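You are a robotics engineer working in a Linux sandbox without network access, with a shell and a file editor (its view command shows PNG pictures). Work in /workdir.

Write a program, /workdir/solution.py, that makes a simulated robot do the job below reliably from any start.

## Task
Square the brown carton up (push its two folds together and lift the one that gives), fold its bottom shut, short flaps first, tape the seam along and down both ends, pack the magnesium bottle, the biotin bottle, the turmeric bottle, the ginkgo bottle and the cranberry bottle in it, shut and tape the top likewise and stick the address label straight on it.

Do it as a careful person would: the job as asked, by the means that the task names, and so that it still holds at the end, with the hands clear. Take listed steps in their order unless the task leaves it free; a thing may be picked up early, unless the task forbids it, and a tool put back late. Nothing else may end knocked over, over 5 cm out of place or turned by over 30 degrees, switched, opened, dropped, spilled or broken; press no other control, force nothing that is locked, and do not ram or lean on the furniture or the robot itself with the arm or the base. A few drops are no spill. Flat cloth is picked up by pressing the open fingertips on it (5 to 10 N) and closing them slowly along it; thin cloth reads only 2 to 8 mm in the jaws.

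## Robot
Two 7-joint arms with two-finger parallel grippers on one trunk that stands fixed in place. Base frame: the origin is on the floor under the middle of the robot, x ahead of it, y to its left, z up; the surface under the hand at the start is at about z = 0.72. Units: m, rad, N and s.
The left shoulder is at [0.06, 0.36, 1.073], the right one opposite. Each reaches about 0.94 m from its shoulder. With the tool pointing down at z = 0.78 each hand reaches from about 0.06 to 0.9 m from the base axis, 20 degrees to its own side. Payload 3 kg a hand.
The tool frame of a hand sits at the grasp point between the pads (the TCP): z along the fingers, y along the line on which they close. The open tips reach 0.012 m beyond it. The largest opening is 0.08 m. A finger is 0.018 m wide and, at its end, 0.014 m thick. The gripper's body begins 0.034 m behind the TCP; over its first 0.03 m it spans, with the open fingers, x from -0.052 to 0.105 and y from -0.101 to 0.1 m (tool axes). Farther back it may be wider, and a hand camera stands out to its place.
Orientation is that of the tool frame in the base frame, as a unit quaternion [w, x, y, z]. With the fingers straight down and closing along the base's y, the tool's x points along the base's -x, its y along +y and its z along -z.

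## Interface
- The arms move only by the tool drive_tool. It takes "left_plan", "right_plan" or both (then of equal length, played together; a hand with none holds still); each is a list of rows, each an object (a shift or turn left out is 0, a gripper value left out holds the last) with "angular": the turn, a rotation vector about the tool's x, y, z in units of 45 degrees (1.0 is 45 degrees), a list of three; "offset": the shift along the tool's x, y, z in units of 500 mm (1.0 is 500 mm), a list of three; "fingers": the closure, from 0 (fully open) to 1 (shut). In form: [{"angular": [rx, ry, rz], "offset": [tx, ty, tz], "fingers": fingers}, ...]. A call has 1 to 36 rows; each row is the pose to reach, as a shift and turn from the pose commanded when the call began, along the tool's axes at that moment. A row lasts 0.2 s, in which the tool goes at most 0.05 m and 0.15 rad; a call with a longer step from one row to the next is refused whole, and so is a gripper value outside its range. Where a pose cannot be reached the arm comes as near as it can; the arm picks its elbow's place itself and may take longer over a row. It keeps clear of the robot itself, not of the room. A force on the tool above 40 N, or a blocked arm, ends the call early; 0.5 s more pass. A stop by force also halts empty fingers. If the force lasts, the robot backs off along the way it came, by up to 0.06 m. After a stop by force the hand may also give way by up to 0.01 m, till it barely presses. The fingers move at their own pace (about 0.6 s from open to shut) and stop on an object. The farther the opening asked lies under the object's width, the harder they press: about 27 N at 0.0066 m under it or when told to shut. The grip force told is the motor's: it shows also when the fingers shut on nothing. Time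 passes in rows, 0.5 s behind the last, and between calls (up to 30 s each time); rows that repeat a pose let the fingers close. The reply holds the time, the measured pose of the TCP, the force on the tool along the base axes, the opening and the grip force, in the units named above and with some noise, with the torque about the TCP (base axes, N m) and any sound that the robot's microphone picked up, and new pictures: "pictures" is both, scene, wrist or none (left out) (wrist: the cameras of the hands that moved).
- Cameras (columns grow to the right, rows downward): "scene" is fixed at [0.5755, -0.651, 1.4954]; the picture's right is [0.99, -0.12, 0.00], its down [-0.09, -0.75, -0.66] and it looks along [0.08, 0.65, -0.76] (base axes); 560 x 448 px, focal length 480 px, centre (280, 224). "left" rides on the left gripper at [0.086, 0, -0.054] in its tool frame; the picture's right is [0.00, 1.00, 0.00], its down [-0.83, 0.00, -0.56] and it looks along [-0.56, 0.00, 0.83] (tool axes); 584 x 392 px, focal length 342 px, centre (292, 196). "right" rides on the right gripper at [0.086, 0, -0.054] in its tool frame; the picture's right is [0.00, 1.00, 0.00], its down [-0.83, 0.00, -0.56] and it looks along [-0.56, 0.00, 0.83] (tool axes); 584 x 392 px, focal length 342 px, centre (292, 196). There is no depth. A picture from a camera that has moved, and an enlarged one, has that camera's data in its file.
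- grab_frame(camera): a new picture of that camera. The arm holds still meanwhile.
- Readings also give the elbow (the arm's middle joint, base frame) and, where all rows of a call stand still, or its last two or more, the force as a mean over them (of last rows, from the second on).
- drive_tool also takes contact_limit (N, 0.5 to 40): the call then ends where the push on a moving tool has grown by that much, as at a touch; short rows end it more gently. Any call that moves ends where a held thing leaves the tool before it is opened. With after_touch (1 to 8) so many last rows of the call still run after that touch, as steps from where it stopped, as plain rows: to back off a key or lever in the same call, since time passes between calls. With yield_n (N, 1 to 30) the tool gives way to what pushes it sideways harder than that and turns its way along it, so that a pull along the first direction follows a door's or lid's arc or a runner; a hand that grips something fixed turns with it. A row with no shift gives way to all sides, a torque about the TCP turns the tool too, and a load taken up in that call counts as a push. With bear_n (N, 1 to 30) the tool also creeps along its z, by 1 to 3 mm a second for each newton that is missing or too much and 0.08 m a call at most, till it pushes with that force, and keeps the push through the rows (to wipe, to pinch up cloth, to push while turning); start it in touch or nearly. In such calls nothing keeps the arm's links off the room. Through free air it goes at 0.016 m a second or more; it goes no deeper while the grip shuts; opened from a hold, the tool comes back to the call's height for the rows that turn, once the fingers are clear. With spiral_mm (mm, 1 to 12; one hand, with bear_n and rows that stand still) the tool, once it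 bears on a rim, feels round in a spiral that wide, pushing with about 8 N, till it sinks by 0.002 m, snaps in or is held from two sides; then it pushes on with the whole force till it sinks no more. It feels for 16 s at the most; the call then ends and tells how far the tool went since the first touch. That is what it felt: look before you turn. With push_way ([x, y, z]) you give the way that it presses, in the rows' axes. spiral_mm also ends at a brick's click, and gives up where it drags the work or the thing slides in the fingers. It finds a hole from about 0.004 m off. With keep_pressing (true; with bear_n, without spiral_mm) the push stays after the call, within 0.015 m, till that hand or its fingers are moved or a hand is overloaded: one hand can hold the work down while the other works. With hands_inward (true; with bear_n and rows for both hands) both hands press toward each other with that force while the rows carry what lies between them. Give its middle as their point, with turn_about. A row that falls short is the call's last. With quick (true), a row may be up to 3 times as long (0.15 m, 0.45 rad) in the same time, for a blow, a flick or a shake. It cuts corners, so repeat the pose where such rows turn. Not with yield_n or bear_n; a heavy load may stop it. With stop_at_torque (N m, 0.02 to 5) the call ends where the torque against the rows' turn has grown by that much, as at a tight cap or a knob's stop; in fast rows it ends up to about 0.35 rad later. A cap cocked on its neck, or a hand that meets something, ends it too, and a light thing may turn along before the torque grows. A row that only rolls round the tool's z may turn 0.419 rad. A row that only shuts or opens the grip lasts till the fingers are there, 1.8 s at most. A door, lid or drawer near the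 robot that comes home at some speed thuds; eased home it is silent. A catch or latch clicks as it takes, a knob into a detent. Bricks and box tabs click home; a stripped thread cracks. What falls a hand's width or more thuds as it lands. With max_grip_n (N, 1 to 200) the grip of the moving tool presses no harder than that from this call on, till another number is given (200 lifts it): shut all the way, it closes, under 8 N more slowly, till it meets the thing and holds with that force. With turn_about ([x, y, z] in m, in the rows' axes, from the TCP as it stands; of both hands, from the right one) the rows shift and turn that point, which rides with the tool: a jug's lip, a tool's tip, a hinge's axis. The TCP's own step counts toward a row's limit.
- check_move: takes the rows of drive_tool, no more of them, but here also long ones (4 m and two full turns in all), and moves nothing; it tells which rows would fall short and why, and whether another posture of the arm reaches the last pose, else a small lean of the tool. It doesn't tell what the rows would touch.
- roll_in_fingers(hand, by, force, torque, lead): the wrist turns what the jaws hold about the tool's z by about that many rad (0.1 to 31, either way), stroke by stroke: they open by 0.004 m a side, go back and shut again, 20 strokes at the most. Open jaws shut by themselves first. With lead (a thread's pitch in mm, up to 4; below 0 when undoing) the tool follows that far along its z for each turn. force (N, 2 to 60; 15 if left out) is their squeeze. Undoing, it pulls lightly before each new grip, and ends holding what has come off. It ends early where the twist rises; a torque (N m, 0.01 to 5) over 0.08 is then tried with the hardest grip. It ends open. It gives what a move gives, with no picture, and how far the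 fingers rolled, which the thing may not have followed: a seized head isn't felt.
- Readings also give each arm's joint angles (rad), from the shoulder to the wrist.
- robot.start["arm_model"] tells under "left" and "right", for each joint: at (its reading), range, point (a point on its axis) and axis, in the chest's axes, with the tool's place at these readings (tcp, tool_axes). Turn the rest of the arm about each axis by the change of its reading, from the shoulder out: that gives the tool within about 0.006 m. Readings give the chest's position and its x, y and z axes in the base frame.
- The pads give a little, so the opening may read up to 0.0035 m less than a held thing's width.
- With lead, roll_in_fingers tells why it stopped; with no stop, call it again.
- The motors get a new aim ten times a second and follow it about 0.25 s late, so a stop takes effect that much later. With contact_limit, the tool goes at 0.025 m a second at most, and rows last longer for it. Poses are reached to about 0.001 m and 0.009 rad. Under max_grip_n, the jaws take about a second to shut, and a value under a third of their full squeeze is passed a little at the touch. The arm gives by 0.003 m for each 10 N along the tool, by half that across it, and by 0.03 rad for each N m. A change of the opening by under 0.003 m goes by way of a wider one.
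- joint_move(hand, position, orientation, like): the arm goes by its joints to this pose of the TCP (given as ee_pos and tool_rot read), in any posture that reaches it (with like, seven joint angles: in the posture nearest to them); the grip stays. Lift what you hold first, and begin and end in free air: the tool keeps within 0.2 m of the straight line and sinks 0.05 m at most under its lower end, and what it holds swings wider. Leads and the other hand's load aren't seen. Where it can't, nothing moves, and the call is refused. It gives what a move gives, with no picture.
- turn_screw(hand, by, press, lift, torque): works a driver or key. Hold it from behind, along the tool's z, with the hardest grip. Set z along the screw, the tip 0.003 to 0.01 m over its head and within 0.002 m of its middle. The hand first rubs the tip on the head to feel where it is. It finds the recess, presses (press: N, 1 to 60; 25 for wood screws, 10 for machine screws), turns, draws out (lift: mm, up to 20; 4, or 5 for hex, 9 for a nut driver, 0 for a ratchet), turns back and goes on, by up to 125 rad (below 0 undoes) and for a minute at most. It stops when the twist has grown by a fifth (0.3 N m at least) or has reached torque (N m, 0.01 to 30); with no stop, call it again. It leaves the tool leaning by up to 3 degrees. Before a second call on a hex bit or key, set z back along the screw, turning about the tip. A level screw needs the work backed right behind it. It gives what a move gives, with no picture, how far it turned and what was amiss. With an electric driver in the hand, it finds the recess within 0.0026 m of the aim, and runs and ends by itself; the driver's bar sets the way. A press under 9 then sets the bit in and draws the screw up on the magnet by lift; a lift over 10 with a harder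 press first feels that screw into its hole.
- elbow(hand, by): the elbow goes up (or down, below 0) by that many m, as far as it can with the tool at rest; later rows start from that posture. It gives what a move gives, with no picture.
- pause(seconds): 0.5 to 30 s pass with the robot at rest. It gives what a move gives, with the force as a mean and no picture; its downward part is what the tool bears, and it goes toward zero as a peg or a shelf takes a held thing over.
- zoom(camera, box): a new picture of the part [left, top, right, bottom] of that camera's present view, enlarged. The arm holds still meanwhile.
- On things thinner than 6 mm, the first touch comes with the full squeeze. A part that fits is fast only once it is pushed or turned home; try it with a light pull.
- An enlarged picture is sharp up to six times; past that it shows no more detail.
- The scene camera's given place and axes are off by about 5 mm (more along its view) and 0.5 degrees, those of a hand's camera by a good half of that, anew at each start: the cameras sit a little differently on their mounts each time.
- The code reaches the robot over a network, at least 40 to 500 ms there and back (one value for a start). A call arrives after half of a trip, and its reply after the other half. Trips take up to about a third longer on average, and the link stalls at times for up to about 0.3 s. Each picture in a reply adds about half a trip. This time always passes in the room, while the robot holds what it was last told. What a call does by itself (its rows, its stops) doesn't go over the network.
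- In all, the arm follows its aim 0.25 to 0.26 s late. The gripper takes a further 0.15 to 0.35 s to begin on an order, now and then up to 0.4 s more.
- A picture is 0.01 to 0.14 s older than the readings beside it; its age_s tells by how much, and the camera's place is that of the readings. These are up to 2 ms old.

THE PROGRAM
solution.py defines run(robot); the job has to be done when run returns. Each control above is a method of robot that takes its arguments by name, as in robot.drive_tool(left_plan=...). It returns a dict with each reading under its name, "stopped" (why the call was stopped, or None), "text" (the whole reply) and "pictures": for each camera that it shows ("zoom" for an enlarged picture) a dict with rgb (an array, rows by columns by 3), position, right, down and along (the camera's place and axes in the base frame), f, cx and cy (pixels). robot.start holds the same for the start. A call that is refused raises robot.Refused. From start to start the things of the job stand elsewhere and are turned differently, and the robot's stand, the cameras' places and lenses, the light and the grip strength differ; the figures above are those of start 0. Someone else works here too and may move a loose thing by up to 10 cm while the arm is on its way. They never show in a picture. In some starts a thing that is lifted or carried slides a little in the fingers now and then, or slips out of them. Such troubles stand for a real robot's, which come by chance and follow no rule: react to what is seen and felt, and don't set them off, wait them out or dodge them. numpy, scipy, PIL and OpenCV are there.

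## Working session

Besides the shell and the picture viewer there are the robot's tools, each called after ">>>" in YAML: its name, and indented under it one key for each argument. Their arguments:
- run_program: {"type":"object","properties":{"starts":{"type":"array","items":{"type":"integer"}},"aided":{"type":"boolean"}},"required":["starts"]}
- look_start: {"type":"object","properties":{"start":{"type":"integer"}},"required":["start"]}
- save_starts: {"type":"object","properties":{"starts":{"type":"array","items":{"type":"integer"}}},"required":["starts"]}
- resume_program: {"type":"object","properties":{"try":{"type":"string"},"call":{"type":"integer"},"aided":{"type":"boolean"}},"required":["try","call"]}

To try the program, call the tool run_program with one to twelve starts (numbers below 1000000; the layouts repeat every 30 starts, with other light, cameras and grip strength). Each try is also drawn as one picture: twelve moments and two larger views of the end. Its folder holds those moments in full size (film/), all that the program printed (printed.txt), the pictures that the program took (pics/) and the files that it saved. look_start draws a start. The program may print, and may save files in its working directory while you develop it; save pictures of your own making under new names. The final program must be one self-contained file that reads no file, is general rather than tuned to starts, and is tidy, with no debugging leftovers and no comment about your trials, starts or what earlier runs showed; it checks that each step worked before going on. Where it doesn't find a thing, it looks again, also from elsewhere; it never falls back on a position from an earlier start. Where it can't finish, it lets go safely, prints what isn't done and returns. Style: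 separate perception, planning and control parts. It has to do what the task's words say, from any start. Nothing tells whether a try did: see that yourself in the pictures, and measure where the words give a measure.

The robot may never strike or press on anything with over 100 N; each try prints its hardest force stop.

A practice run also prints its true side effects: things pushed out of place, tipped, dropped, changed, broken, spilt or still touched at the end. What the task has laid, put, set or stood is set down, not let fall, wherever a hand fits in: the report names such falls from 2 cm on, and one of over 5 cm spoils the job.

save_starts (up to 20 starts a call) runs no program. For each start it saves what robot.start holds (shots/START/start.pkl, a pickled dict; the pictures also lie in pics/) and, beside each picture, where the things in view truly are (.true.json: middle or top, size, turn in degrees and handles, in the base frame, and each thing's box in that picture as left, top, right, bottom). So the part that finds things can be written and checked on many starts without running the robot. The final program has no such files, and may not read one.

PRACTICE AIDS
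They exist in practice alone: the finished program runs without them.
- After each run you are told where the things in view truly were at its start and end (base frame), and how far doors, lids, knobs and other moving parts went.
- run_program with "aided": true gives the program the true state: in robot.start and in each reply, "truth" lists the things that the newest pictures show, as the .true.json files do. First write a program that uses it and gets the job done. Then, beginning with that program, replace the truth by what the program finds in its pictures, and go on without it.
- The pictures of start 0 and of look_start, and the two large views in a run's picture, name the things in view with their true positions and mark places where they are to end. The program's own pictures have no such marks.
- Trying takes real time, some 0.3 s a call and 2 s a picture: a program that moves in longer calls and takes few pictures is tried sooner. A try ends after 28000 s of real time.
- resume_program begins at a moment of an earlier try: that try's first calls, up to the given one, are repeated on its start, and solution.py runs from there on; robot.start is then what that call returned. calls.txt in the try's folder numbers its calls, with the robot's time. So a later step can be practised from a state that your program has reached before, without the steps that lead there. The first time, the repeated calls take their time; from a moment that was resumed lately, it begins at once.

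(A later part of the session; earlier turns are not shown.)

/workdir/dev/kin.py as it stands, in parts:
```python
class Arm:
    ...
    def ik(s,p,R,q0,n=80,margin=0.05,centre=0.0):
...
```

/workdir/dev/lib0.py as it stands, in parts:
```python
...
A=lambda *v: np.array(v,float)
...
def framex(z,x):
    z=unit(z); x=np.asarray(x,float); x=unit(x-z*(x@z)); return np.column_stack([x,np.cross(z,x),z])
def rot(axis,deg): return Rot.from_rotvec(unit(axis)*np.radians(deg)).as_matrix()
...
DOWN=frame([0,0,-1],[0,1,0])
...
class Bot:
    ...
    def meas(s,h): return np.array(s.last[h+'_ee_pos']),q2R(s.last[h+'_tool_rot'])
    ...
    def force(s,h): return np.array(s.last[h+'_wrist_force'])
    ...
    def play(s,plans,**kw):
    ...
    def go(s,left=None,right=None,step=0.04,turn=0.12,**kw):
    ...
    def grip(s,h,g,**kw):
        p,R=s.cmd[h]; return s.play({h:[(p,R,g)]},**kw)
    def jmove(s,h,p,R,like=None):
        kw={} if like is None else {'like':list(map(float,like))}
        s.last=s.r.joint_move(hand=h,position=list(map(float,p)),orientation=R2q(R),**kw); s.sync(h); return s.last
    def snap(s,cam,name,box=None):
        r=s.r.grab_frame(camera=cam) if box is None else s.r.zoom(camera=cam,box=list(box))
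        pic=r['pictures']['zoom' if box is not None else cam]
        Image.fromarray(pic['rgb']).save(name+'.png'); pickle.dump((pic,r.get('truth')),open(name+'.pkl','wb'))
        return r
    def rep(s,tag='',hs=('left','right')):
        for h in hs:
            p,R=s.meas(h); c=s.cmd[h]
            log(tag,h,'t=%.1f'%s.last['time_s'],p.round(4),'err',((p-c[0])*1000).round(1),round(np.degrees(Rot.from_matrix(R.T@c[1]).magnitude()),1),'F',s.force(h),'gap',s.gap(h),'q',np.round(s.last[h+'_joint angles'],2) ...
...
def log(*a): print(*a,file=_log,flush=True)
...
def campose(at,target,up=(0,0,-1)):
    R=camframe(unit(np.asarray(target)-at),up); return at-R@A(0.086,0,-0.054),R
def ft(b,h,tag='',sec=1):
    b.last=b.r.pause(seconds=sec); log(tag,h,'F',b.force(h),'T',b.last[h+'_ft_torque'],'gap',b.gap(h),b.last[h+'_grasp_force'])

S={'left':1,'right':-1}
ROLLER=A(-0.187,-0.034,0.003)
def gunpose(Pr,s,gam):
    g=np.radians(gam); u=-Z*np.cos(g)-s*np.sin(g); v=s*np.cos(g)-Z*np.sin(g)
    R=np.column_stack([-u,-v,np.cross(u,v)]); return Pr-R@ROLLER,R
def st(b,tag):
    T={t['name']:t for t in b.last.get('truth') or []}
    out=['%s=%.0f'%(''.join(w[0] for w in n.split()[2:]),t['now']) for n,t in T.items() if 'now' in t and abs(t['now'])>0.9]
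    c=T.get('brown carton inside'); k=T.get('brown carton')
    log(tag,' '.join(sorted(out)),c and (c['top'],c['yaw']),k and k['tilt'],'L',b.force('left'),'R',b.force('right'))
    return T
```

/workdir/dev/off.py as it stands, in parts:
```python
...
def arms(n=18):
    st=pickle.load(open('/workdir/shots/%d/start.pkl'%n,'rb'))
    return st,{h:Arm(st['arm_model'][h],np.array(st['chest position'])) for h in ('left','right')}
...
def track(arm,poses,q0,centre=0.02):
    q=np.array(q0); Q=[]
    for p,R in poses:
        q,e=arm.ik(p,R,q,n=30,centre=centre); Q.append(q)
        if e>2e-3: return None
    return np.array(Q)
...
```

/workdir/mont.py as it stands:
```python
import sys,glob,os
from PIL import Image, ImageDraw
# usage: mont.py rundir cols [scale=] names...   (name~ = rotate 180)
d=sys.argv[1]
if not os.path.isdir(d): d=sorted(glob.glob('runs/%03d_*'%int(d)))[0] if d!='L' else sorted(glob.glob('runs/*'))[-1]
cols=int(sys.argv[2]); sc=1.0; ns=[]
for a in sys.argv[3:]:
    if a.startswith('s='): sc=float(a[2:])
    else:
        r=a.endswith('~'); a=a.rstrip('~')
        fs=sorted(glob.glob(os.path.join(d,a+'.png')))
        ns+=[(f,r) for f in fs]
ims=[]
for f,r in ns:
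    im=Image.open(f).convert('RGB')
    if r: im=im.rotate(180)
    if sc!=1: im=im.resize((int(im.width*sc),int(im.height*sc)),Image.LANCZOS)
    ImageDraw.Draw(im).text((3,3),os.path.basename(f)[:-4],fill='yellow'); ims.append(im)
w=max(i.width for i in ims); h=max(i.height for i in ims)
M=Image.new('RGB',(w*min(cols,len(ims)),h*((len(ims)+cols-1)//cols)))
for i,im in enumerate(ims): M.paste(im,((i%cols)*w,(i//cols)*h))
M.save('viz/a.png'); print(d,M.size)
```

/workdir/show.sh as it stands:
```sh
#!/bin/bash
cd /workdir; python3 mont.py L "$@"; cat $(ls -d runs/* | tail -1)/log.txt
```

>>> resume_program:
  try: "runs/035_start18"
  call: 137
  aided: true

```text
start 18: the program ran to its end; ended at 272 s after 8 calls; force stops 0; side effects: order gun is still touched; picture: runs/036_start18/film.png
truly, at the start (base frame, m): brown carton middle [0.735, -0.06, 0.722], turned -90.0 degrees; magnesium bottle middle [0.625, 0.125, 0.764], turned -80.0 degrees; brown carton inside top [0.685, -0.06, 0.798], turned -90.0 degrees; biotin bottle middle [0.655, 0.21, 0.758], turned -105.0 degrees; turmeric bottle middle [0.715, 0.125, 0.763], turned -65.0 degrees; ginkgo bottle middle [0.755, 0.21, 0.761], turned -90.0 degrees; cranberry bottle middle [0.805, 0.125, 0.762], turned -98.0 degrees; address label middle [0.93, 0.165, 0.795], turned -90.0 degrees; brown carton back bottom flap middle [0.641, -0.21, 0.731], turned to 0.0 degrees (shut 90.0, open 0.0); brown carton front bottom flap middle [0.641, -0.06, 0.722], turned to 0.0 degrees (shut 90.0, open 0.0); brown carton left bottom flap middle [0.645, -0.03, 0.728], turned to 0.0 degrees (shut 90.0, open 0.0); brown carton back wall middle [0.735, -0.21, 0.731], turned to 178.0 degrees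 (shut 90.0, open 0.0); brown carton right wall middle [0.735, -0.24, 0.724], turned to 2.0 degrees (shut 90.0, open 0.0); brown carton left wall middle [0.735, -0.03, 0.728], turned to 2.0 degrees (shut 90.0, open 0.0); display hook middle [0.721, 0.363, 0.755], turned -90.0 degrees; stand post middle [0.815, 0.375, 0.809], turned -90.0 degrees
truly, at the end (base frame, m): brown carton middle [0.653, -0.046, 0.851], turned -179.0 degrees; brown carton inside top [0.654, -0.123, 0.901], turned -179.0 degrees; biotin bottle middle [0.655, 0.21, 0.758], turned -105.0 degrees; red tape gun middle [0.721, -0.122, 1.153], turned 120.0 degrees; brown carton left bottom flap middle [0.72, -0.121, 0.903], turned to 89.7 degrees (shut 90.0, open 0.0); brown carton front bottom flap middle [0.654, -0.084, 0.908], turned to 88.9 degrees (shut 90.0, open 0.0); brown carton left wall middle [0.758, -0.122, 0.851], turned to 87.5 degrees (shut 90.0, open 0.0); brown carton back bottom flap middle [0.648, -0.162, 0.908], turned to 88.9 degrees (shut 90.0, open 0.0); brown carton right bottom flap middle [0.582, -0.125, 0.903], turned to 89.7 degrees (shut 90.0, open 0.0); brown carton left top flap middle [0.758, -0.122, 0.762], turned to 0.0 degrees (shut 90.0, open 0.0); brown carton back wall middle [0.649, -0.2, 0.851], turned to 92.5 degrees (shut 90.0, open 0.0); brown carton front top flap middle [0.653, -0.047, 0.758], turned to 0.7 degrees (shut 90.0, open 0.0); brown carton right wall middle [0.544, -0.124, 0.851], turned to 87.5 degrees (shut 90.0, open 0.0); brown carton back top flap middle [0.649, -0.199, 0.758], turned to 1.8 degrees (shut 90.0, open 0.0); brown carton right top flap middle [0.544, -0.124, 0.762], turned to -0.0 degrees (shut 90.0, open 0.0); label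 feeder middle [0.956, 0.165, 0.757], turned -90.0 degrees
truly, parts that move: brown carton back bottom flap turns from 90 (shut) to 0 (open) degrees: 0 at the start, 0 to 90 on the way, 88.9 at the end; brown carton front bottom flap turns from 90 (shut) to 0 (open) degrees: 0 at the start, 0 to 90 on the way, 88.9 at the end; brown carton left bottom flap turns from 90 (shut) to 0 (open) degrees: 0 at the start, 0 to 89.7 on the way, 89.7 at the end; brown carton back wall turns from 90 (shut) to 0 (open) degrees: 178 at the start, 92.5 to 178 on the way, 92.5 at the end; brown carton right wall turns from 90 (shut) to 0 (open) degrees: 2 at the start, 2 to 87.5 on the way, 87.5 at the end; brown carton left wall turns from 90 (shut) to 0 (open) degrees: 2 at the start, 2 to 87.5 on the way, 87.5 at the end; brown carton right bottom flap turns from 90 (shut) to 0 (open) degrees: 89.5 at the start, 89.5 to 89.7 on the way, 89.7 at the end; brown carton left top flap turns from 90 (shut) to 0 (open) degrees: 0 at the start, 0 to 0 on the way, 0 at the end
```

```bash
cd /workdir; ./show.sh 2 l1~ l2~ l3~ l4~
```

```text
runs/036_start18 (1168, 784)
up bbf=89 bw=92 fbf=89 lbf=90 lw=88 rbf=90 ([0.654, -0.123, 0.901], -179.0) 90 L [0.  0.2 0.5] R [ 1.  -0.4 -4. ]
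up bbf=89 bw=92 fbf=89 lbf=90 lw=88 rbf=90 ([0.654, -0.123, 0.901], -179.0) 90 L [-0.1  0.2 -0.1] R [-0.3 -0.4 -5.2]
TEXT ['heard: snap']
up bbf=89 bw=92 fbf=89 lbf=90 lw=88 rbf=90 ([0.654, -0.123, 0.901], -179.0) 90 L [ 0.4 -0.8  0.7] R [-0.3 -0.5 -4.1]
```

View /workdir/viz/a.png

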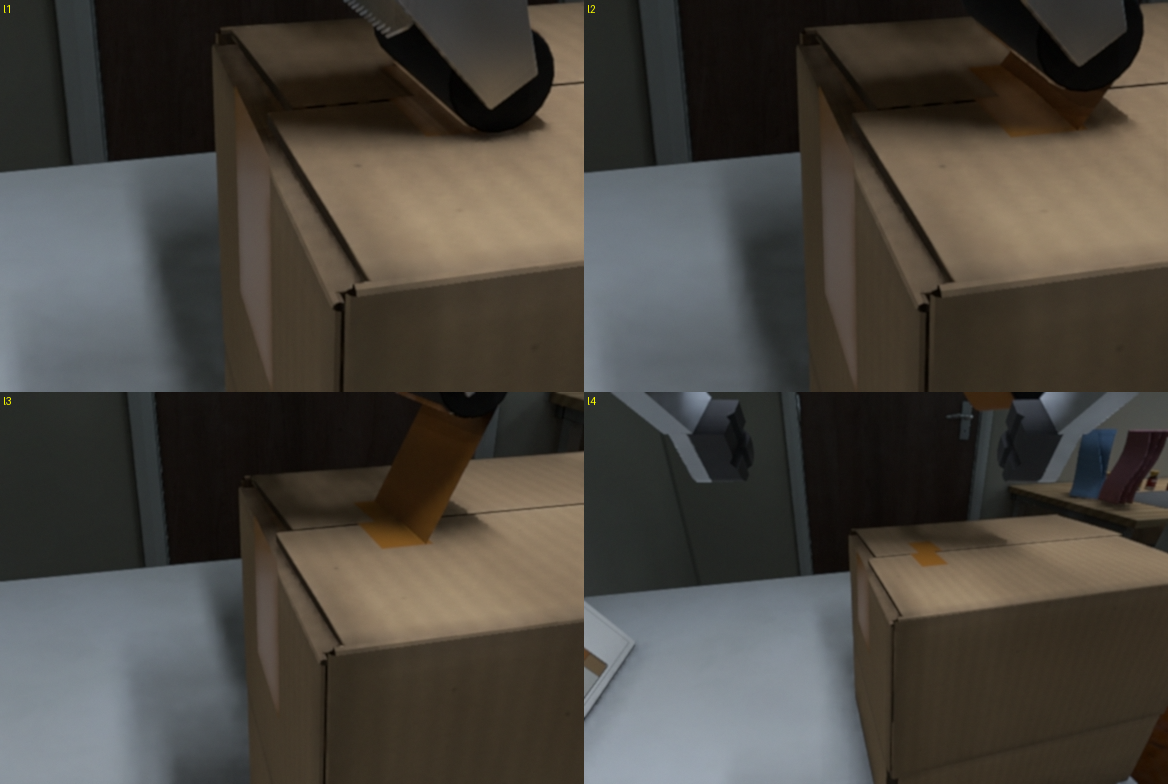

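```bash
cd /workdir; sed -n '64,100p' runs/033_start18/calls.txt | tr '\n' ';'; cat runs/033_start18/log.txt; cat > /tmp/t.py <<'E'
exec(open('/workdir/dev/off.py').read())
st_,ar=arms(18); a=ar['left']
def RL(psi,tau):
    p,t=np.radians([psi,tau]); return framex(A(np.cos(p)*np.cos(t),-np.sin(p)*np.cos(t),-np.sin(t)),Z)
for tau in (30,40):
  Q=track(a,[(A(0.63,-0.09,0.925),RL(psi,tau)) for psi in (90,80,70,60,50,45)],[0.08,0.46,0.17,1.82,1.38,1.12,0.94]); print(Q)
E
python3 /tmp/t.py
```

```text
64 122.2 s grab_frame;65 123.9 s drive_tool;66 127.8 s drive_tool;67 130.9 s drive_tool;68 133.7 s drive_tool;69 133.9 s grab_frame;70 134.4 s grab_frame;71 136.6 s drive_tool;72 139.0 s drive_tool;73 141.0 s drive_tool;74 142.9 s drive_tool;75 144.8 s drive_tool;76 148.3 s drive_tool;77 151.1 s drive_tool;78 152.9 s drive_tool;79 155.9 s joint_move;80 158.3 s drive_tool;81 159.7 s drive_tool;82 163.5 s drive_tool;83 164.8 s drive_tool;84 167.4 s drive_tool;85 167.7 s grab_frame;86 174.2 s joint_move;87 176.6 s drive_tool;88 178.4 s drive_tool;89 179.8 s drive_tool;90 181.3 s drive_tool;91 182.7 s drive_tool;92 184.9 s drive_tool;93 186.7 s drive_tool;94 188.2 s drive_tool;95 189.7 s drive_tool;96 192.2 s drive_tool;97 194.2 s drive_tool;98 197.8 s joint_move;99 199.9 s drive_tool;100 201.5 s drive_tool; bbf=28 bw=92 lbf=80 ltf=0 lw=88 rbf=88 rtf=-0 rw=88 ([0.596, -0.116, 0.851], -90.0, 90)
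in bbf=28 bw=92 fbf=-1 lbf=80 lw=88 rbf=88 rw=88 ([0.673, -0.117, 0.901], -90.0) 90 L [0.4 0.3 0.3] R [-0.2  0.5  0.3]
press bbf=28 bw=92 fbf=-1 lbf=91 lw=88 rbf=90 rw=88 ([0.673, -0.117, 0.901], -90.0) 90 L [-0.3  0.  11.6] R [ 0.9  1.3 14.3]
closed bbf=47 bw=92 fbf=-1 lbf=91 lw=88 rbf=91 rw=88 ([0.672, -0.117, 0.901], -90.0) 90 L [ 1.3 -0.2 11.6] R [ 1.1 -0.7 14.3]
closed bbf=81 bw=92 fbf=-1 lbf=95 lw=88 rbf=95 rw=88 ([0.67, -0.117, 0.901], -91.0) 90 L [1.7 0.7 7.5] R [-0.7  1.   9.9]
closed bbf=90 bw=92 fbf=-1 lbf=90 lw=88 rbf=90 rw=88 ([0.672, -0.117, 0.901], -91.0) 90 L [ 1.2  1.4 18.3] R [ 0.1 -2.2 23.7]
free bbf=45 bw=92 fbf=-1 lbf=85 lw=88 rbf=88 rw=88 ([0.67, -0.117, 0.901], -91.0) 90 L [ 0.6 -0.2 -0.5] R [0.5 0.  0.4]
 bbf=44 btf=-0 bw=92 fbf=-0 lbf=84 lw=88 rbf=88 rw=88 ([0.654, -0.04, 0.851], -180.0, 90)
long1 bbf=44 bw=92 lbf=84 lw=88 rbf=88 rw=88 ([0.655, -0.116, 0.901], -180.0) 90 L [0.1 0.2 0.1] R [-0.7  0.7 -0.1]
long2 bbf=60 bw=92 fbf=3 lbf=86 lw=88 rbf=89 rw=88 ([0.655, -0.116, 0.901], -180.0) 90 L [0.3 1.7 1.9] R [-0.4 -1.   2.1]
long3 bbf=76 bw=93 fbf=3 lbf=88 lw=87 rbf=89 rw=87 ([0.655, -0.116, 0.901], -180.0) 90 L [0.2 1.3 0.6] R [-0.2 -1.2  3.3]
long4 bbf=90 bw=93 fbf=1 lbf=90 lw=87 rbf=90 rw=87 ([0.655, -0.116, 0.901], -180.0) 90 L [0.1 0.2 0. ] R [-1.8 -0.8  7.6]
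long5 bbf=90 btf=4 bw=93 fbf=21 lbf=90 lw=87 rbf=90 rw=87 ([0.656, -0.121, 0.901], -180.0) 90 L [-0.9  5.9 -0.2] R [-0.5 -5.1  9.6]
long6 bbf=90 btf=5 bw=93 fbf=47 lbf=90 lw=87 rbf=90 rw=87 ([0.656, -0.123, 0.901], -180.0) 90 L [0.5 2.7 7.8] R [-0.6 -2.2  7.5]
long7 bbf=90 btf=4 bw=93 fbf=72 lbf=90 lw=87 rbf=90 rw=87 ([0.656, -0.121, 0.901], -180.0) 90 L [ 1.1 -0.4  7.2] R [0.3 0.9 7.4]
long8 bbf=90 btf=4 bw=93 fbf=89 lbf=90 lw=87 rbf=90 rw=87 ([0.656, -0.121, 0.901], -180.0) 90 L [ 0.8 -1.3  6.1] R [1.3 1.3 5.7]
free bbf=52 btf=2 bw=92 fbf=44 lbf=88 lw=88 rbf=89 rw=88 ([0.655, -0.12, 0.901], -180.0) 90 L [ 0.9 -0.1 -0.3] R [-0.4  0.2  0.8]
 left t=199.9 [ 0.634  -0.1203  0.9821] err [-0.2 -0.3  0.1] 0.3 F [ 0.2 -1.   1.2] gap 0.0802 q [ 0.17  0.66  0.72  1.66 -1.36  0.83  1.61]
z0.040 bbf=52 btf=2 bw=92 fbf=44 lbf=88 lw=88 rbf=89 rw=88 ([0.655, -0.12, 0.901], -180.0) 90 L [-0.2  0.3 -0.5] R [0.8 0.1 0.2]
z0.025 bbf=59 btf=2 bw=92 fbf=54 lbf=89 lw=88 rbf=89 rw=88 ([0.655, -0.123, 0.901], -179.0) 90 L [-0.7  0.6  2.1] R [-1.   0.6 -0.4]
z0.012 bbf=72 btf=4 bw=92 fbf=66 lbf=89 lw=88 rbf=89 rw=88 ([0.655, -0.125, 0.901], -179.0) 90 L [0.7 2.2 7.4] R [-0.3 -0.5 -0.4]
z0.003 bbf=80 btf=3 bw=92 fbf=78 lbf=89 lw=88 rbf=90 rw=88 ([0.655, -0.124, 0.901], -179.0) 90 L [-0.4  0.5 10.5] R [-0.7  0.7  0.2]
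z-0.002 bbf=86 btf=2 bw=92 fbf=85 lbf=90 lw=88 rbf=90 rw=88 ([0.655, -0.123, 0.901], -179.0) 90 L [ 1.8 -0.4 12.4] R [-0.3  0.5  0.5]
z-0.005 bbf=89 btf=2 bw=92 fbf=89 lbf=90 lw=88 rbf=90 rw=88 ([0.655, -0.123, 0.901], -179.0) 90 L [-1.1  1.2 13.5] R [ 0.1 -0.3  0.2]
[[0.33  0.625 0.253 1.746 1.4   0.739 0.97 ]
 [0.335 0.597 0.295 1.793 1.589 0.57  0.912]
 [0.345 0.588 0.336 1.799 1.829 0.409 0.802]
 [0.388 0.591 0.328 1.763 2.157 0.279 0.609]
 [0.538 0.585 0.171 1.718 2.562 0.217 0.39 ]
 [0.674 0.584 0.018 1.705 2.749 0.207 0.328]]
[[ 0.414  0.602  0.191  1.738  1.192  0.663  1.182]
 [ 0.438  0.577  0.212  1.786  1.331  0.495  1.192]
 [ 0.463  0.571  0.24   1.8    1.489  0.325  1.181]
 [ 0.486  0.585  0.271  1.771  1.691  0.154  1.118]
 [ 0.565  0.612  0.222  1.684  2.025  0.014  0.939]
 [ 0.683  0.622  0.092  1.639  2.218 -0.017  0.865]]
```

```bash
cd /workdir; cat >> dev/lib0.py <<'E'
def RL(psi,tau):
    p,t=np.radians([psi,tau]); return framex(A(np.cos(p)*np.cos(t),-np.sin(p)*np.cos(t),-np.sin(t)),A(np.cos(p)*np.sin(t),-np.sin(p)*np.sin(t),np.cos(t)))
def interp(ws,n=10):
    out=[]
    for (p0,R0),(p1,R1) in zip(ws[:-1],ws[1:]):
        rv=Rot.from_matrix(R0.T@R1).as_rotvec()
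        out+=[(p0+(p1-p0)*k,R0@Rot.from_rotvec(rv*k).as_matrix()) for k in np.linspace(0,1,n)]
    return out
E
sed -i 's/ROLLER=A(-0.187,-0.034,0.003)/ROLLER=A(-0.1835,-0.034,0.003)/' dev/lib0.py dev/off.py
cat > /tmp/t.py <<'E'
exec(open('/workdir/dev/off.py').read())
st_,ar=arms(18); a=ar['left']
for mid in ((90,60),(60,70)):
 for end in ((0,70),(20,70),(0,60),(30,65)):
  Q=track(a,interp([(A(0.63,-0.06,0.95),RL(90,30)),(A(0.6,-0.08,1.0),RL(*mid)),(A(0.6,-0.12,0.93),RL(*end))]),[0.08,0.46,0.17,1.82,1.38,1.12,0.94]); print(mid,end,Q[[0,9,14,19]],Q[:,5].min(),Q[:,6].max())
E
python3 /tmp/t.py
```

```text
Traceback (most recent call last):
  File "/tmp/t.py", line 5, in <module>
    Q=track(a,interp([(A(0.63,-0.06,0.95),RL(90,30)),(A(0.6,-0.08,1.0),RL(*mid)),(A(0.6,-0.12,0.93),RL(*end))]),[0.08,0.46,0.17,1.82,1.38,1.12,0.94]); print(mid,end,Q[[0,9,14,19]],Q[:,5].min(),Q[:,6].max())
                                                                                                                                                                     ~^^^^^^^^^^^^^
TypeError: 'NoneType' object is not subscriptable
```

```bash
cd /workdir; cat dev/kin.py; cat > /tmp/t.py <<'E'
exec(open('/workdir/dev/off.py').read())
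st_,ar=arms(18); a=ar['left']
for ps,ta in ((90,30),(90,60),(90,90),(60,70),(45,90),(45,70),(30,70),(0,90),(0,70),(0,60),(-45,90),(-90,90)):
    q,e=a.ik(A(0.6,-0.12,0.95),RL(ps,ta),np.array([0.3,0.6,0.3,1.7,0.5,1.0,1.0]),centre=0.02); print(ps,ta,q.round(2),round(e,4))
E
python3 /tmp/t.py
```

```text
class Arm:
    def __init__(s,model,chest):
        s.at=np.array(model['at']); s.lim=np.array(model['range']); s.pt=np.array(model['point'])+chest
        s.ax=np.array([unit(a) for a in model['axis']]); s.tcp=np.array(model['tcp'])+chest
        s.R0=Rot.from_matrix(np.array(model['tool_axes']).T).as_matrix()
    def fk(s,q):
        R=np.eye(3); t=np.zeros(3); P=[]; W=[]
        Rs=Rot.from_rotvec(s.ax*(np.asarray(q)-s.at)[:,None]).as_matrix()
        for i in range(7):
            P.append(R@s.pt[i]+t); W.append(R@s.ax[i])
            t=R@(s.pt[i]-Rs[i]@s.pt[i])+t; R=R@Rs[i]
        return R@s.tcp+t,R@s.R0,np.array(P),np.array(W)
    def ik(s,p,R,q0,n=80,margin=0.05,centre=0.0):
        q=np.array(q0,float); lo=s.lim[:,0]+margin; hi=s.lim[:,1]-margin
        for k in range(n):
            pp,RR,P,W=s.fk(q)
            e=np.r_[p-pp,0.3*Rot.from_matrix(R@RR.T).as_rotvec()]
            if np.linalg.norm(e)<2e-4 and (centre==0 or k>n//2): break
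            J=np.vstack([np.cross(W,pp-P).T,0.3*W.T])
            Ji=J.T@np.linalg.inv(J@J.T+1e-4*np.eye(6))
            dq=Ji@e
            if centre:
                u=(q-(lo+hi)/2)/((hi-lo)/2)
                dq-=centre*(np.eye(7)-Ji@J)@(u**3)
            dq*=min(1,0.3/np.abs(dq).max())
            q=np.clip(q+dq,lo,hi)
        return q,np.linalg.norm(e)
90 30 [0.17 0.61 0.53 1.8  1.31 0.58 1.02] 0.0
90 60 [0.61 0.54 0.08 1.73 0.64 0.64 1.76] 0.0
90 90 [ 1.24  0.79 -0.71  1.4   0.53  1.15  2.03] 0.0
60 70 [ 1.66  1.07 -1.28  1.67  1.38  1.07  2.03] 0.0262
45 90 [ 1.53  1.47 -1.65  1.33  1.49  1.67  2.03] 0.1559
45 70 [ 1.73  1.26 -1.44  1.68  1.52  1.15  2.03] 0.1077
30 70 [ 1.76  1.37 -1.52  1.67  1.53  1.18  2.03] 0.1975
0 90 [ 1.53  1.5  -1.68  1.33  1.52  1.69  2.03] 0.391
0 70 [ 1.76  1.59 -1.68  1.6   1.54  1.33  2.03] 0.3815
0 60 [ 1.84  1.63 -1.64  1.7   1.54  1.13  2.03] 0.3839
-45 90 [ 0.29  0.75  0.6   1.4  -0.44  1.12 -1.4 ] 0.0
-90 90 [ 0.38  0.71  0.46  1.41 -0.34  1.1  -0.67] 0.0
```

```bash
cd /workdir; cat > /tmp/t.py <<'E'
exec(open('/workdir/dev/off.py').read())
st_,ar=arms(18); a=ar['left']
Q=track(a,interp([(A(0.63,-0.06,0.95),RL(90,30)),(A(0.6,-0.04,1.0),RL(120,60)),(A(0.6,-0.12,1.0),RL(180,110)),(A(0.6,-0.12,0.92),RL(180,110))]),[0.08,0.46,0.17,1.82,1.38,1.12,0.94]); print(Q[::3])
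Q=track(a,interp([(A(0.63,-0.06,0.95),RL(90,30)),(A(0.6,-0.12,1.0),RL(180,110)),(A(0.6,-0.12,0.92),RL(180,110))]),[0.08,0.46,0.17,1.82,1.38,1.12,0.94]); print(Q[::3])
E
python3 /tmp/t.py
cat > dev/e1.py <<'E'
def main(b):
    T=st(b,'s'); c=A(0,0,0.907); c[:2]=T['brown carton inside']['top'][:2]
    b.go(**{h:(b.cmd[h][0]+A(0,S[h]*0.03,0.06),) for h in S})
    b.go(right=(A(0.62,-0.36,1.05),))
    R=RL(180,110)
    tip=lambda z:(c+A(-0.04,0,z)-R@A(0.009,0,0.012),R,0.08)
    b.go(left=[(A(0.6,-0.04,1.02),RL(120,60)),tip(0.09),tip(0.06)]); b.rep('',['left'])
    b.go(left=tip(-0.004),step=0.006); st(b,'held')
    p,R=b.cmd['left']
    b.play({'left':[(p,R,None)]*5},bear_n=14,push_way=list(R.T@-Z),keep_pressing=True); st(b,'hold')
    Rg=rot(Z,10)@DOWN; g=A(0.779,-0.428,0.749)+rot(Z,10)@A(-0.045,-0.017,0.003)
    b.jmove('right',A(0.66,-0.42,1.0),Rg,like=[0,0.6,0,1.6,0,1.0,0]); b.rep('',['right'])
    b.go(right=[(g+A(0,0,0.1),Rg,0.05),(g+A(0,0,0.02),Rg,0.05)])
    b.go(right=(g,),step=0.01)
    b.grip('right',0.0)
    b.go(right=[(g+0.05*Z,),(A(0.68,-0.45,1.1),),(A(0.70,-0.40,1.14),rot(Z,-90)@DOWN),(A(0.79,-0.28,1.17),gunpose(Z,-X,0)[1])]); b.rep('up',['right'])
    T=st(b,'s'); y=c[1]
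    b.go(right=[gunpose(A(0.79,y,0.97),-X,0),gunpose(A(0.79,y,0.86),-X,0)]); b.rep('pre',['right']); ft(b,'right','free')
    b.snap('scene','s0')
    b.go(right=gunpose(A(0.765,y,0.86),-X,0),contact_limit=2.5,step=0.003); ft(b,'right','touch')
    p,R=b.cmd['right']; log('roller',p+R@ROLLER); st(b,'touch')
E
cat dev/lib0.py dev/e1.py > solution.py
```

```text
[[ 0.29   0.54   0.237  1.816  1.38   0.788  0.985]
 [ 0.353  0.494  0.163  1.79   1.079  0.862  1.124]
 [ 0.432  0.466  0.077  1.737  0.819  0.975  1.22 ]
 [ 0.519  0.453 -0.004  1.663  0.595  1.109  1.269]
 [ 0.625  0.468 -0.054  1.622  0.426  1.073  1.175]
 [ 0.767  0.48  -0.114  1.609  0.164  0.971  1.042]
 [ 0.904  0.485 -0.184  1.647 -0.11   0.816  0.933]
 [ 0.958  0.5   -0.226  1.674 -0.2    0.736  0.905]
 [ 0.976  0.537 -0.248  1.691 -0.185  0.683  0.907]
 [ 0.994  0.579 -0.27   1.703 -0.166  0.633  0.906]]
[[ 0.29   0.54   0.237  1.816  1.38   0.788  0.985]
 [ 0.481  0.515  0.103  1.719  0.81   0.791  1.003]
 [ 0.714  0.5   -0.056  1.655  0.296  0.801  0.966]
 [ 0.952  0.488 -0.218  1.666 -0.204  0.754  0.904]
 [ 0.968  0.512 -0.238  1.68  -0.192  0.718  0.904]
 [ 0.985  0.551 -0.259  1.696 -0.176  0.666  0.905]
 [ 1.003  0.594 -0.281  1.706 -0.154  0.616  0.903]]
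```

>>> resume_program:
  try: "runs/033_start18"
  call: 96
  aided: true

```text
start 18: the program ran to its end; ended at 231 s after 16 calls; force stops 0; side effects: order carton back bottom is still touched; order carton front bottom is still touched; order gun is still touched; picture: runs/037_start18/film.png
truly, at the start (base frame, m): brown carton middle [0.735, -0.06, 0.722], turned -90.0 degrees; magnesium bottle middle [0.625, 0.125, 0.764], turned -80.0 degrees; brown carton inside top [0.685, -0.06, 0.798], turned -90.0 degrees; biotin bottle middle [0.655, 0.21, 0.758], turned -105.0 degrees; turmeric bottle middle [0.715, 0.125, 0.763], turned -65.0 degrees; ginkgo bottle middle [0.755, 0.21, 0.761], turned -90.0 degrees; cranberry bottle middle [0.805, 0.125, 0.762], turned -98.0 degrees; address label middle [0.93, 0.165, 0.795], turned -90.0 degrees; brown carton back bottom flap middle [0.641, -0.21, 0.731], turned to 0.0 degrees (shut 90.0, open 0.0); brown carton front bottom flap middle [0.641, -0.06, 0.722], turned to 0.0 degrees (shut 90.0, open 0.0); brown carton left bottom flap middle [0.645, -0.03, 0.728], turned to 0.0 degrees (shut 90.0, open 0.0); brown carton back wall middle [0.735, -0.21, 0.731], turned to 178.0 degrees (shut 90.0, open 0.0); brown carton right wall middle [0.735, -0.24, 0.724], turned to 2.0 degrees (shut 90.0, open 0.0); brown carton left wall middle [0.735, -0.03, 0.728], turned to 2.0 degrees (shut 90.0, open 0.0); display hook middle [0.721, 0.363, 0.755], turned -90.0 degrees; stand post middle [0.815, 0.375, 0.809], turned -90.0 degrees
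truly, at the end (base frame, m): brown carton middle [0.653, -0.046, 0.851], turned -179.0 degrees; magnesium bottle middle [0.625, 0.125, 0.764], turned -80.0 degrees; brown carton inside top [0.654, -0.123, 0.901], turned -179.0 degrees; biotin bottle middle [0.655, 0.21, 0.758], turned -105.0 degrees; turmeric bottle middle [0.715, 0.125, 0.763], turned -65.0 degrees; ginkgo bottle middle [0.755, 0.21, 0.761], turned -90.0 degrees; cranberry bottle middle [0.805, 0.125, 0.762], turned -98.0 degrees; address label middle [0.93, 0.165, 0.795], turned -90.0 degrees; brown carton right bottom flap middle [0.583, -0.126, 0.903], turned to 89.7 degrees (shut 90.0, open 0.0); brown carton back bottom flap middle [0.649, -0.162, 0.907], turned to 89.8 degrees (shut 90.0, open 0.0); brown carton front bottom flap middle [0.654, -0.085, 0.907], turned to 90.0 degrees (shut 90.0, open 0.0); red tape gun middle [0.821, -0.12, 0.998], turned 29.0 degrees; brown carton left bottom flap middle [0.72, -0.12, 0.903], turned to 89.7 degrees (shut 90.0, open 0.0); brown carton right wall middle [0.545, -0.126, 0.851], turned to 87.5 degrees (shut 90.0, open 0.0); brown carton back wall middle [0.65, -0.2, 0.851], turned to 92.5 degrees (shut 90.0, open 0.0); brown carton left wall middle [0.758, -0.121, 0.851], turned to 87.5 degrees (shut 90.0, open 0.0)
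truly, parts that move: brown carton back bottom flap turns from 90 (shut) to 0 (open) degrees: 0 at the start, 0 to 90.3 on the way, 89.8 at the end; brown carton front bottom flap turns from 90 (shut) to 0 (open) degrees: 0 at the start, -1.3 to 90 on the way, 90 at the end; brown carton left bottom flap turns from 90 (shut) to 0 (open) degrees: 0 at the start, 0 to 95.1 on the way, 89.7 at the end; brown carton back wall turns from 90 (shut) to 0 (open) degrees: 178 at the start, 92 to 178 on the way, 92.5 at the end; brown carton right wall turns from 90 (shut) to 0 (open) degrees: 2 at the start, 2 to 88 on the way, 87.5 at the end; brown carton left wall turns from 90 (shut) to 0 (open) degrees: 2 at the start, 2 to 88 on the way, 87.5 at the end; brown carton right bottom flap turns from 90 (shut) to 0 (open) degrees: 88.1 at the start, 88.1 to 94.8 on the way, 89.7 at the end; brown carton left top flap turns from 90 (shut) to 0 (open) degrees: 0 at the start, 0 to 0 on the way, 0 at the end
```

```bash
cd /workdir; ./show.sh 1 s0; tail -3 runs/037*/calls.txt
```

```text
runs/037_start18 (560, 448)
s bbf=52 btf=2 bw=92 fbf=44 lbf=88 lw=88 rbf=89 rw=88 ([0.655, -0.12, 0.901], -180.0) 90 L [-0.3 -0.2 -0.5] R [ 0.1  0.6 -0.3]
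 left t=199.9 [ 0.6197 -0.1213  0.9806] err [ 0.3 -1.3 -0.8] 0.2 F [-0.5 -0.4 -1.2] gap 0.0799 q [ 0.64  0.56  0.13  1.6  -0.43  0.78  1.01]
held bbf=87 bw=92 fbf=87 lbf=90 lw=88 rbf=90 rw=88 ([0.654, -0.123, 0.901], -179.0) 90 L [-0.4  0.2 12.7] R [ 0.2 -0.2 -1. ]
hold bbf=88 bw=92 fbf=89 lbf=90 lw=88 rbf=90 rw=88 ([0.654, -0.123, 0.901], -179.0) 90 L [-0.1 -0.4 12.8] R [ 0.  -0.5 -0.2]
 right t=207.3 [ 0.6598 -0.4196  1.0002] err [0. 0. 0.] 0.0 F [-0.1  0.5  0.7] gap 0.0699 q [ 0.2   0.25 -0.32  1.95  0.09  0.96 -0.34]
up right t=221.8 [ 0.7912 -0.2812  1.1704] err [ 1.2 -1.2  0.4] 0.2 F [-0.5 -0.1 -3.7] gap 0.0219 q [-0.17  0.73 -0.04  1.19  1.53  1.77  1.22]
s bbf=90 bw=92 fbf=90 lbf=90 lw=88 rbf=90 rw=88 ([0.655, -0.123, 0.901], -179.0) 90 L [-0.2 -0.8 12.9] R [-0.5 -0.1 -3.7]
pre right t=224.3 [ 0.823  -0.1238  1.0429] err [-1.  -0.8 -0.6] 0.3 F [ 0.5 -0.1 -4. ] gap 0.0219 q [0.03 0.96 0.02 1.08 1.57 1.52 1.1 ]
free right F [-1.2 -0.3 -4.1] T [-0.06, 0.07, -0.03] gap 0.0219 45.2
TEXT ['heard: rip', "stopped in row 9 (right hand): the force on the tool changed by as much as was asked; the commanded pose now lies on the row's lin"]
touch right F [ 1.7  0.  -3.9] T [-0.09, -0.19, -0.02] gap 0.0219 45.0
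roller [ 0.77115525 -0.12090157  0.85946928]
touch bbf=90 bw=92 fbf=90 lbf=90 lw=88 rbf=90 rw=88 ([0.654, -0.123, 0.901], -179.0) 90 L [-0.2  0.  12.9] R [ 1.7  0.  -3.9]
110 226.4 s grab_frame
111 229.4 s drive_tool
112 231.2 s pause
```

View /workdir/viz/a.png

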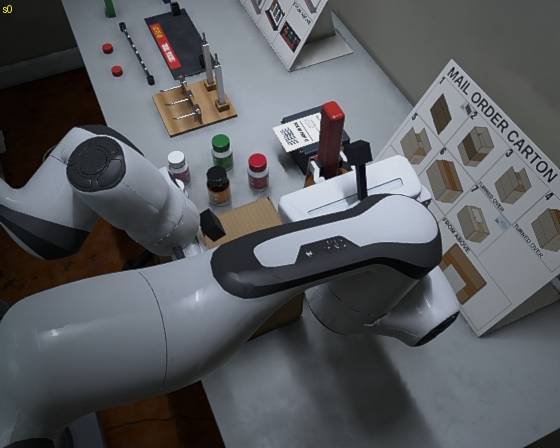

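```bash
cd /workdir; cat > dev/e1.py <<'E'
def main(b):
    y=-0.1225; c=A(0.654,-0.123,0.907)
    def say(tag):
        p,R=b.meas('right'); log(tag,'roller',(p+R@ROLLER).round(4),'F',b.force('right'),'T',b.last['right_ft_torque'],'L',b.force('left'))
    G=lambda x,z,gam=0: gunpose(A(x,y,z),-X,gam)
    xw=0.7605; zt=0.9087
    b.go(right=G(xw+0.008,0.86),step=0.003); say('press')
    b.go(right=G(xw+0.008,0.904),step=0.006); say('up')
    for a in (20,40,60,75,90):
        t=np.radians(a); b.go(right=G(xw-0.003+0.011*np.cos(t),0.904+(zt+0.010-0.904)*np.sin(t)),step=0.003); say('corner')
    for x in (0.745,0.725,0.705):
        b.go(right=G(x,zt+0.010),step=0.008); say('top')
    st(b,'top')
    p=b.cmd['left'][0]
    R=RL(90,22); tip=lambda z:(c+A(0,0.058,z)-R@A(-0.009,0,0.012),R,0.08)
    b.go(left=[(p+0.04*Z,),(p+A(-0.01,0.1,0.07),),(p+A(-0.01,0.14,0.07),RL(120,60)),tip(0.04),tip(0.008)]); st(b,'side'); b.rep('',['left'])
    p,R=b.cmd['left']
    b.play({'left':[(p,R,None)]*8},bear_n=14,push_way=list(R.T@-Z),keep_pressing=True); st(b,'hold')
    b.snap('left','l0')
    for x,gam,d in ((0.66,15,0.002),(0.62,35,0.003),(0.58,55,0.004),(0.548,68,0.004)):
        b.go(right=G(x,zt+0.012-d,gam),step=0.01,turn=0.06); say('top')
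    xn=xw-0.2168
    for a in (15,30,50,70,90):
        t=np.radians(a); b.go(right=G(xn+0.003-0.013*np.sin(t),0.904+(zt+0.008-0.904)*np.cos(t),70),step=0.003); say('corner')
    for z in (0.885,0.85):
        b.go(right=G(xn-0.010,z,70),step=0.006); say('down')
    st(b,'down'); b.snap('left','l1')
    for gam in (60,50,44,40,36,32):
        b.go(right=G(xn-0.010,0.85,gam),turn=0.05); say('tilt%d'%gam)
        if 'snap' in b.last['text']: break
    b.go(right=G(xn-0.05,0.85,60),step=0.01); say('off')
    b.go(right=G(xn-0.08,0.90,60),step=0.01); say('off')
    b.go(right=G(xn-0.08,1.0,40),step=0.02); say('off')
    b.go(left=(b.cmd['left'][0]+A(0,0.05,0.08),)); st(b,'free')
    b.go(right=(b.cmd['right'][0]+A(0.1,-0.25,0.0),))
    b.jmove('left',*campose(A(0.42,0.0,1.1),c)); b.snap('left','l2'); b.snap('scene','s1')
E
cat dev/lib0.py dev/e1.py > solution.py
```

```text
(no output)
```

>>> resume_program:
  try: "runs/037_start18"
  call: 112
  aided: true

```text
start 18: the program ran to its end; ended at 294 s after 36 calls; force stops 0; side effects: order gun is still touched; picture: runs/038_start18/film.png
truly, at the start (base frame, m): brown carton middle [0.735, -0.06, 0.722], turned -90.0 degrees; magnesium bottle middle [0.625, 0.125, 0.764], turned -80.0 degrees; brown carton inside top [0.685, -0.06, 0.798], turned -90.0 degrees; biotin bottle middle [0.655, 0.21, 0.758], turned -105.0 degrees; turmeric bottle middle [0.715, 0.125, 0.763], turned -65.0 degrees; ginkgo bottle middle [0.755, 0.21, 0.761], turned -90.0 degrees; cranberry bottle middle [0.805, 0.125, 0.762], turned -98.0 degrees; address label middle [0.93, 0.165, 0.795], turned -90.0 degrees; brown carton back bottom flap middle [0.641, -0.21, 0.731], turned to 0.0 degrees (shut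 90.0, open 0.0); brown carton front bottom flap middle [0.641, -0.06, 0.722], turned to 0.0 degrees (shut 90.0, open 0.0); brown carton left bottom flap middle [0.645, -0.03, 0.728], turned to 0.0 degrees (shut 90.0, open 0.0); brown carton back wall middle [0.735, -0.21, 0.731], turned to 178.0 degrees (shut 90.0, open 0.0); brown carton right wall middle [0.735, -0.24, 0.724], turned to 2.0 degrees (shut 90.0, open 0.0); brown carton left wall middle [0.735, -0.03, 0.728], turned to 2.0 degrees (shut 90.0, open 0.0); display hook middle [0.721, 0.363, 0.755], turned -90.0 degrees; stand post middle [0.815, 0.375, 0.809], turned -90.0 degrees
truly, at the end (base frame, m): brown carton middle [0.652, -0.044, 0.851], turned -179.0 degrees; magnesium bottle middle [0.625, 0.125, 0.764], turned -80.0 degrees; brown carton inside top [0.654, -0.121, 0.901], turned -179.0 degrees; biotin bottle middle [0.655, 0.21, 0.758], turned -105.0 degrees; turmeric bottle middle [0.715, 0.125, 0.763], turned -65.0 degrees; ginkgo bottle middle [0.755, 0.21, 0.761], turned -90.0 degrees; cranberry bottle middle [0.805, 0.125, 0.762], turned -98.0 degrees; address label middle [0.93, 0.165, 0.795], turned -90.0 degrees; red tape gun middle [0.516, -0.371, 1.143], turned 0.0 degrees; brown carton right bottom flap middle [0.582, -0.124, 0.903], turned to 90.0 degrees (shut 90.0, open 0.0); brown carton front bottom flap middle [0.653, -0.082, 0.907], turned to 90.3 degrees (shut 90.0, open 0.0); brown carton right wall middle [0.544, -0.123, 0.851], turned to 87.6 degrees (shut 90.0, open 0.0); brown carton back bottom flap middle [0.649, -0.159, 0.907], turned to 90.2 degrees (shut 90.0, open 0.0); brown carton left bottom flap middle [0.719, -0.118, 0.903], turned to 89.9 degrees (shut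 90.0, open 0.0); brown carton back wall middle [0.65, -0.198, 0.851], turned to 92.4 degrees (shut 90.0, open 0.0); brown carton right top flap middle [0.544, -0.123, 0.762], turned to -0.0 degrees (shut 90.0, open 0.0)
truly, parts that move: brown carton back bottom flap turns from 90 (shut) to 0 (open) degrees: 0 at the start, 0 to 90.3 on the way, 90.2 at the end; brown carton front bottom flap turns from 90 (shut) to 0 (open) degrees: 0 at the start, 0 to 90.3 on the way, 90.3 at the end; brown carton left bottom flap turns from 90 (shut) to 0 (open) degrees: 0 at the start, 0 to 90 on the way, 89.9 at the end; brown carton back wall turns from 90 (shut) to 0 (open) degrees: 178 at the start, 92.4 to 178 on the way, 92.4 at the end; brown carton right wall turns from 90 (shut) to 0 (open) degrees: 2 at the start, 2 to 87.6 on the way, 87.6 at the end; brown carton left wall turns from 90 (shut) to 0 (open) degrees: 2 at the start, 2 to 87.6 on the way, 87.6 at the end; brown carton right bottom flap turns from 90 (shut) to 0 (open) degrees: 88.7 at the start, 88.7 to 90 on the way, 90 at the end; brown carton right top flap turns from 90 (shut) to 0 (open) degrees: -0 at the start, -0 to -0 on the way, -0 at the end
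```

```bash
cd /workdir; ./show.sh 2 l0 l1 l2 s1
```

```text
runs/038_start18 (1168, 896)
press roller [ 0.7707 -0.1225  0.8594] F [ 3.4  0.2 -4.2] T [0.0, -0.68, -0.05] L [ 0.7  0.5 13.8]
TEXT ['heard: rip']
up roller [ 0.7707 -0.1236  0.9026] F [ 4.1 -0.6 -4.7] T [-0.09, -0.59, -0.04] L [ 0.   1.  13.8]
corner roller [ 0.7706 -0.1238  0.9079] F [ 4.6 -0.1 -3.5] T [-0.02, -0.64, -0.08] L [-0.3 -0.1 13.3]
TEXT ['heard: rip']
corner roller [ 0.7685 -0.1241  0.9136] F [ 3.9  0.  -2.8] T [-0.03, -0.6, -0.07] L [ 0.1 -0.2 13.7]
corner roller [ 0.7658 -0.1235  0.9167] F [ 4.2 -0.2 -2.6] T [0.02, -0.58, -0.06] L [ 0.8  0.1 12.9]
corner roller [ 0.7647 -0.1235  0.919 ] F [ 5.3 -0.3 -2.4] T [-0.07, -0.78, -0.05] L [-0.2  0.4 13.1]
corner roller [ 0.7626 -0.1232  0.9211] F [ 5.4 -0.9  2. ] T [-0.02, -0.87, -0.06] L [-0.4 -0.1 12.8]
top roller [ 0.7541 -0.1232  0.9223] F [ 7.4 -0.3  3.2] T [0.03, -1.27, -0.1] L [ 0.7  0.4 13.4]
top roller [ 0.7347 -0.123   0.9234] F [ 8.4 -0.1  6.2] T [0.04, -1.47, -0.1] L [-1.4  0.3 12.4]
TEXT ['heard: rip']
top roller [ 0.7023 -0.122   0.9236] F [0.5 1.1 2.6] T [0.06, 0.2, -0.01] L [ 1.2  0.  14. ]
top bbf=90 bw=92 fbf=90 lbf=90 lw=88 rbf=90 rw=88 ([0.654, -0.122, 0.901], -179.0) 90 L [ 1.2  0.  14. ] R [0.5 1.1 2.6]
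side bbf=90 bw=92 fbf=90 lbf=90 lw=88 rbf=90 rw=88 ([0.654, -0.123, 0.901], -179.0) 90 L [1.6 0.6 4.3] R [-0.1 -0.1  4.8]
 left t=250.1 [ 0.6528 -0.0561  0.9214] err [-1.2  1.1 -6.4] 0.1 F [1.6 0.6 4.3] gap 0.0802 q [0.08 0.7  0.44 1.73 1.39 0.8  0.86]
hold bbf=90 bw=92 fbf=90 lbf=90 lw=88 rbf=90 rw=88 ([0.654, -0.123, 0.901], -179.0) 90 L [ 0.8  1.2 12.9] R [0.4 0.5 3.7]
TEXT ['heard: rip']
top roller [ 0.6606 -0.1232  0.9233] F [0.7 0.2 5.3] T [0.09, -0.2, 0.01] L [-0.2  0.  14.9]
TEXT ['heard: rip']
top roller [ 0.6215 -0.1226  0.9225] F [1.2 0.8 3.8] T [0.0, -0.53, 0.04] L [-2.   0.6 13.8]
TEXT ['heard: rip, rip']
top roller [ 0.5801 -0.1236  0.921 ] F [-0.2  0.5  1.5] T [0.06, -0.58, 0.04] L [-0.5 -0.8 15. ]
TEXT ['heard: rip']
top roller [ 0.5465 -0.1239  0.9202] F [-0.4 -0.5  0. ] T [-0.05, -0.34, -0.03] L [ 0.6  0.2 12. ]
corner roller [ 0.5424 -0.1229  0.92  ] F [ 0.1 -0.3  1.5] T [-0.12, -0.69, -0.05] L [ 0.7  0.6 15.9]
corner roller [ 0.54   -0.1232  0.9196] F [-0.7  0.9  1.5] T [-0.09, -0.81, -0.01] L [ 0.7  0.2 14.4]
corner roller [ 0.5313 -0.1232  0.9125] F [-8.6  0.4  3.3] T [-0.2, -0.1, -0.21] L [ 1.5  1.2 13.1]
corner roller [ 0.5305 -0.1227  0.9111] F [-7.1 -0.4  3.9] T [-0.09, -0.43, -0.04] L [ 0.6  0.4 14.2]
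TEXT ['heard: rip']
corner roller [ 0.5269 -0.1237  0.8985] F [-3.  -0.3 -3.8] T [0.0, 0.51, 0.0] L [-0.2  0.4 14.5]
down roller [ 0.5273 -0.1235  0.8803] F [-3.3  1.1 -4.5] T [-0.02, 0.61, 0.01] L [ 0.1  0.2 14.9]
down roller [ 0.5269 -0.1237  0.8458] F [-2.4 -0.1 -4.2] T [-0.02, 0.55, 0.06] L [-0.2  0.5 15. ]
down bbf=90 bw=92 fbf=90 lbf=90 lw=88 rbf=90 rw=88 ([0.654, -0.123, 0.901], -179.0) 90 L [-0.2  0.5 15. ] R [-2.4 -0.1 -4.2]
tilt60 roller [ 0.5276 -0.1234  0.8476] F [-3.5 -0.9 -3.8] T [-0.03, 0.71, -0.01] L [-0.6  0.3 14.5]
tilt50 roller [ 0.5276 -0.1242  0.8494] F [-0.9  0.4 -5.1] T [0.01, 0.53, 0.0] L [ 0.3  0.1 14.6]
TEXT ['heard: snap']
tilt44 roller [ 0.5281 -0.1239  0.8496] F [-2.9  0.2 -4.7] T [-0.06, 0.75, -0.08] L [ 0.4  0.1 14.4]
off roller [ 0.4901 -0.1247  0.852 ] F [-0.4 -0.3 -4.3] T [-0.03, 0.3, 0.0] L [ 0.   1.4 15.7]
off roller [ 0.4619 -0.1241  0.9011] F [-0.9 -0.3 -3.3] T [0.01, 0.32, 0.0] L [-1.3  0.2 13.6]
off roller [ 0.463  -0.1234  1.0021] F [ 0.   0.7 -4.5] T [-0.04, 0.24, -0.01] L [-0.4  0.1 15.8]
free bbf=90 bw=92 fbf=90 lbf=90 lw=88 rbf=90 rw=88 ([0.654, -0.121, 0.901], -179.0) 90 L [0.1 0.2 0.1] R [ 0.9  0.6 -4.3]
```

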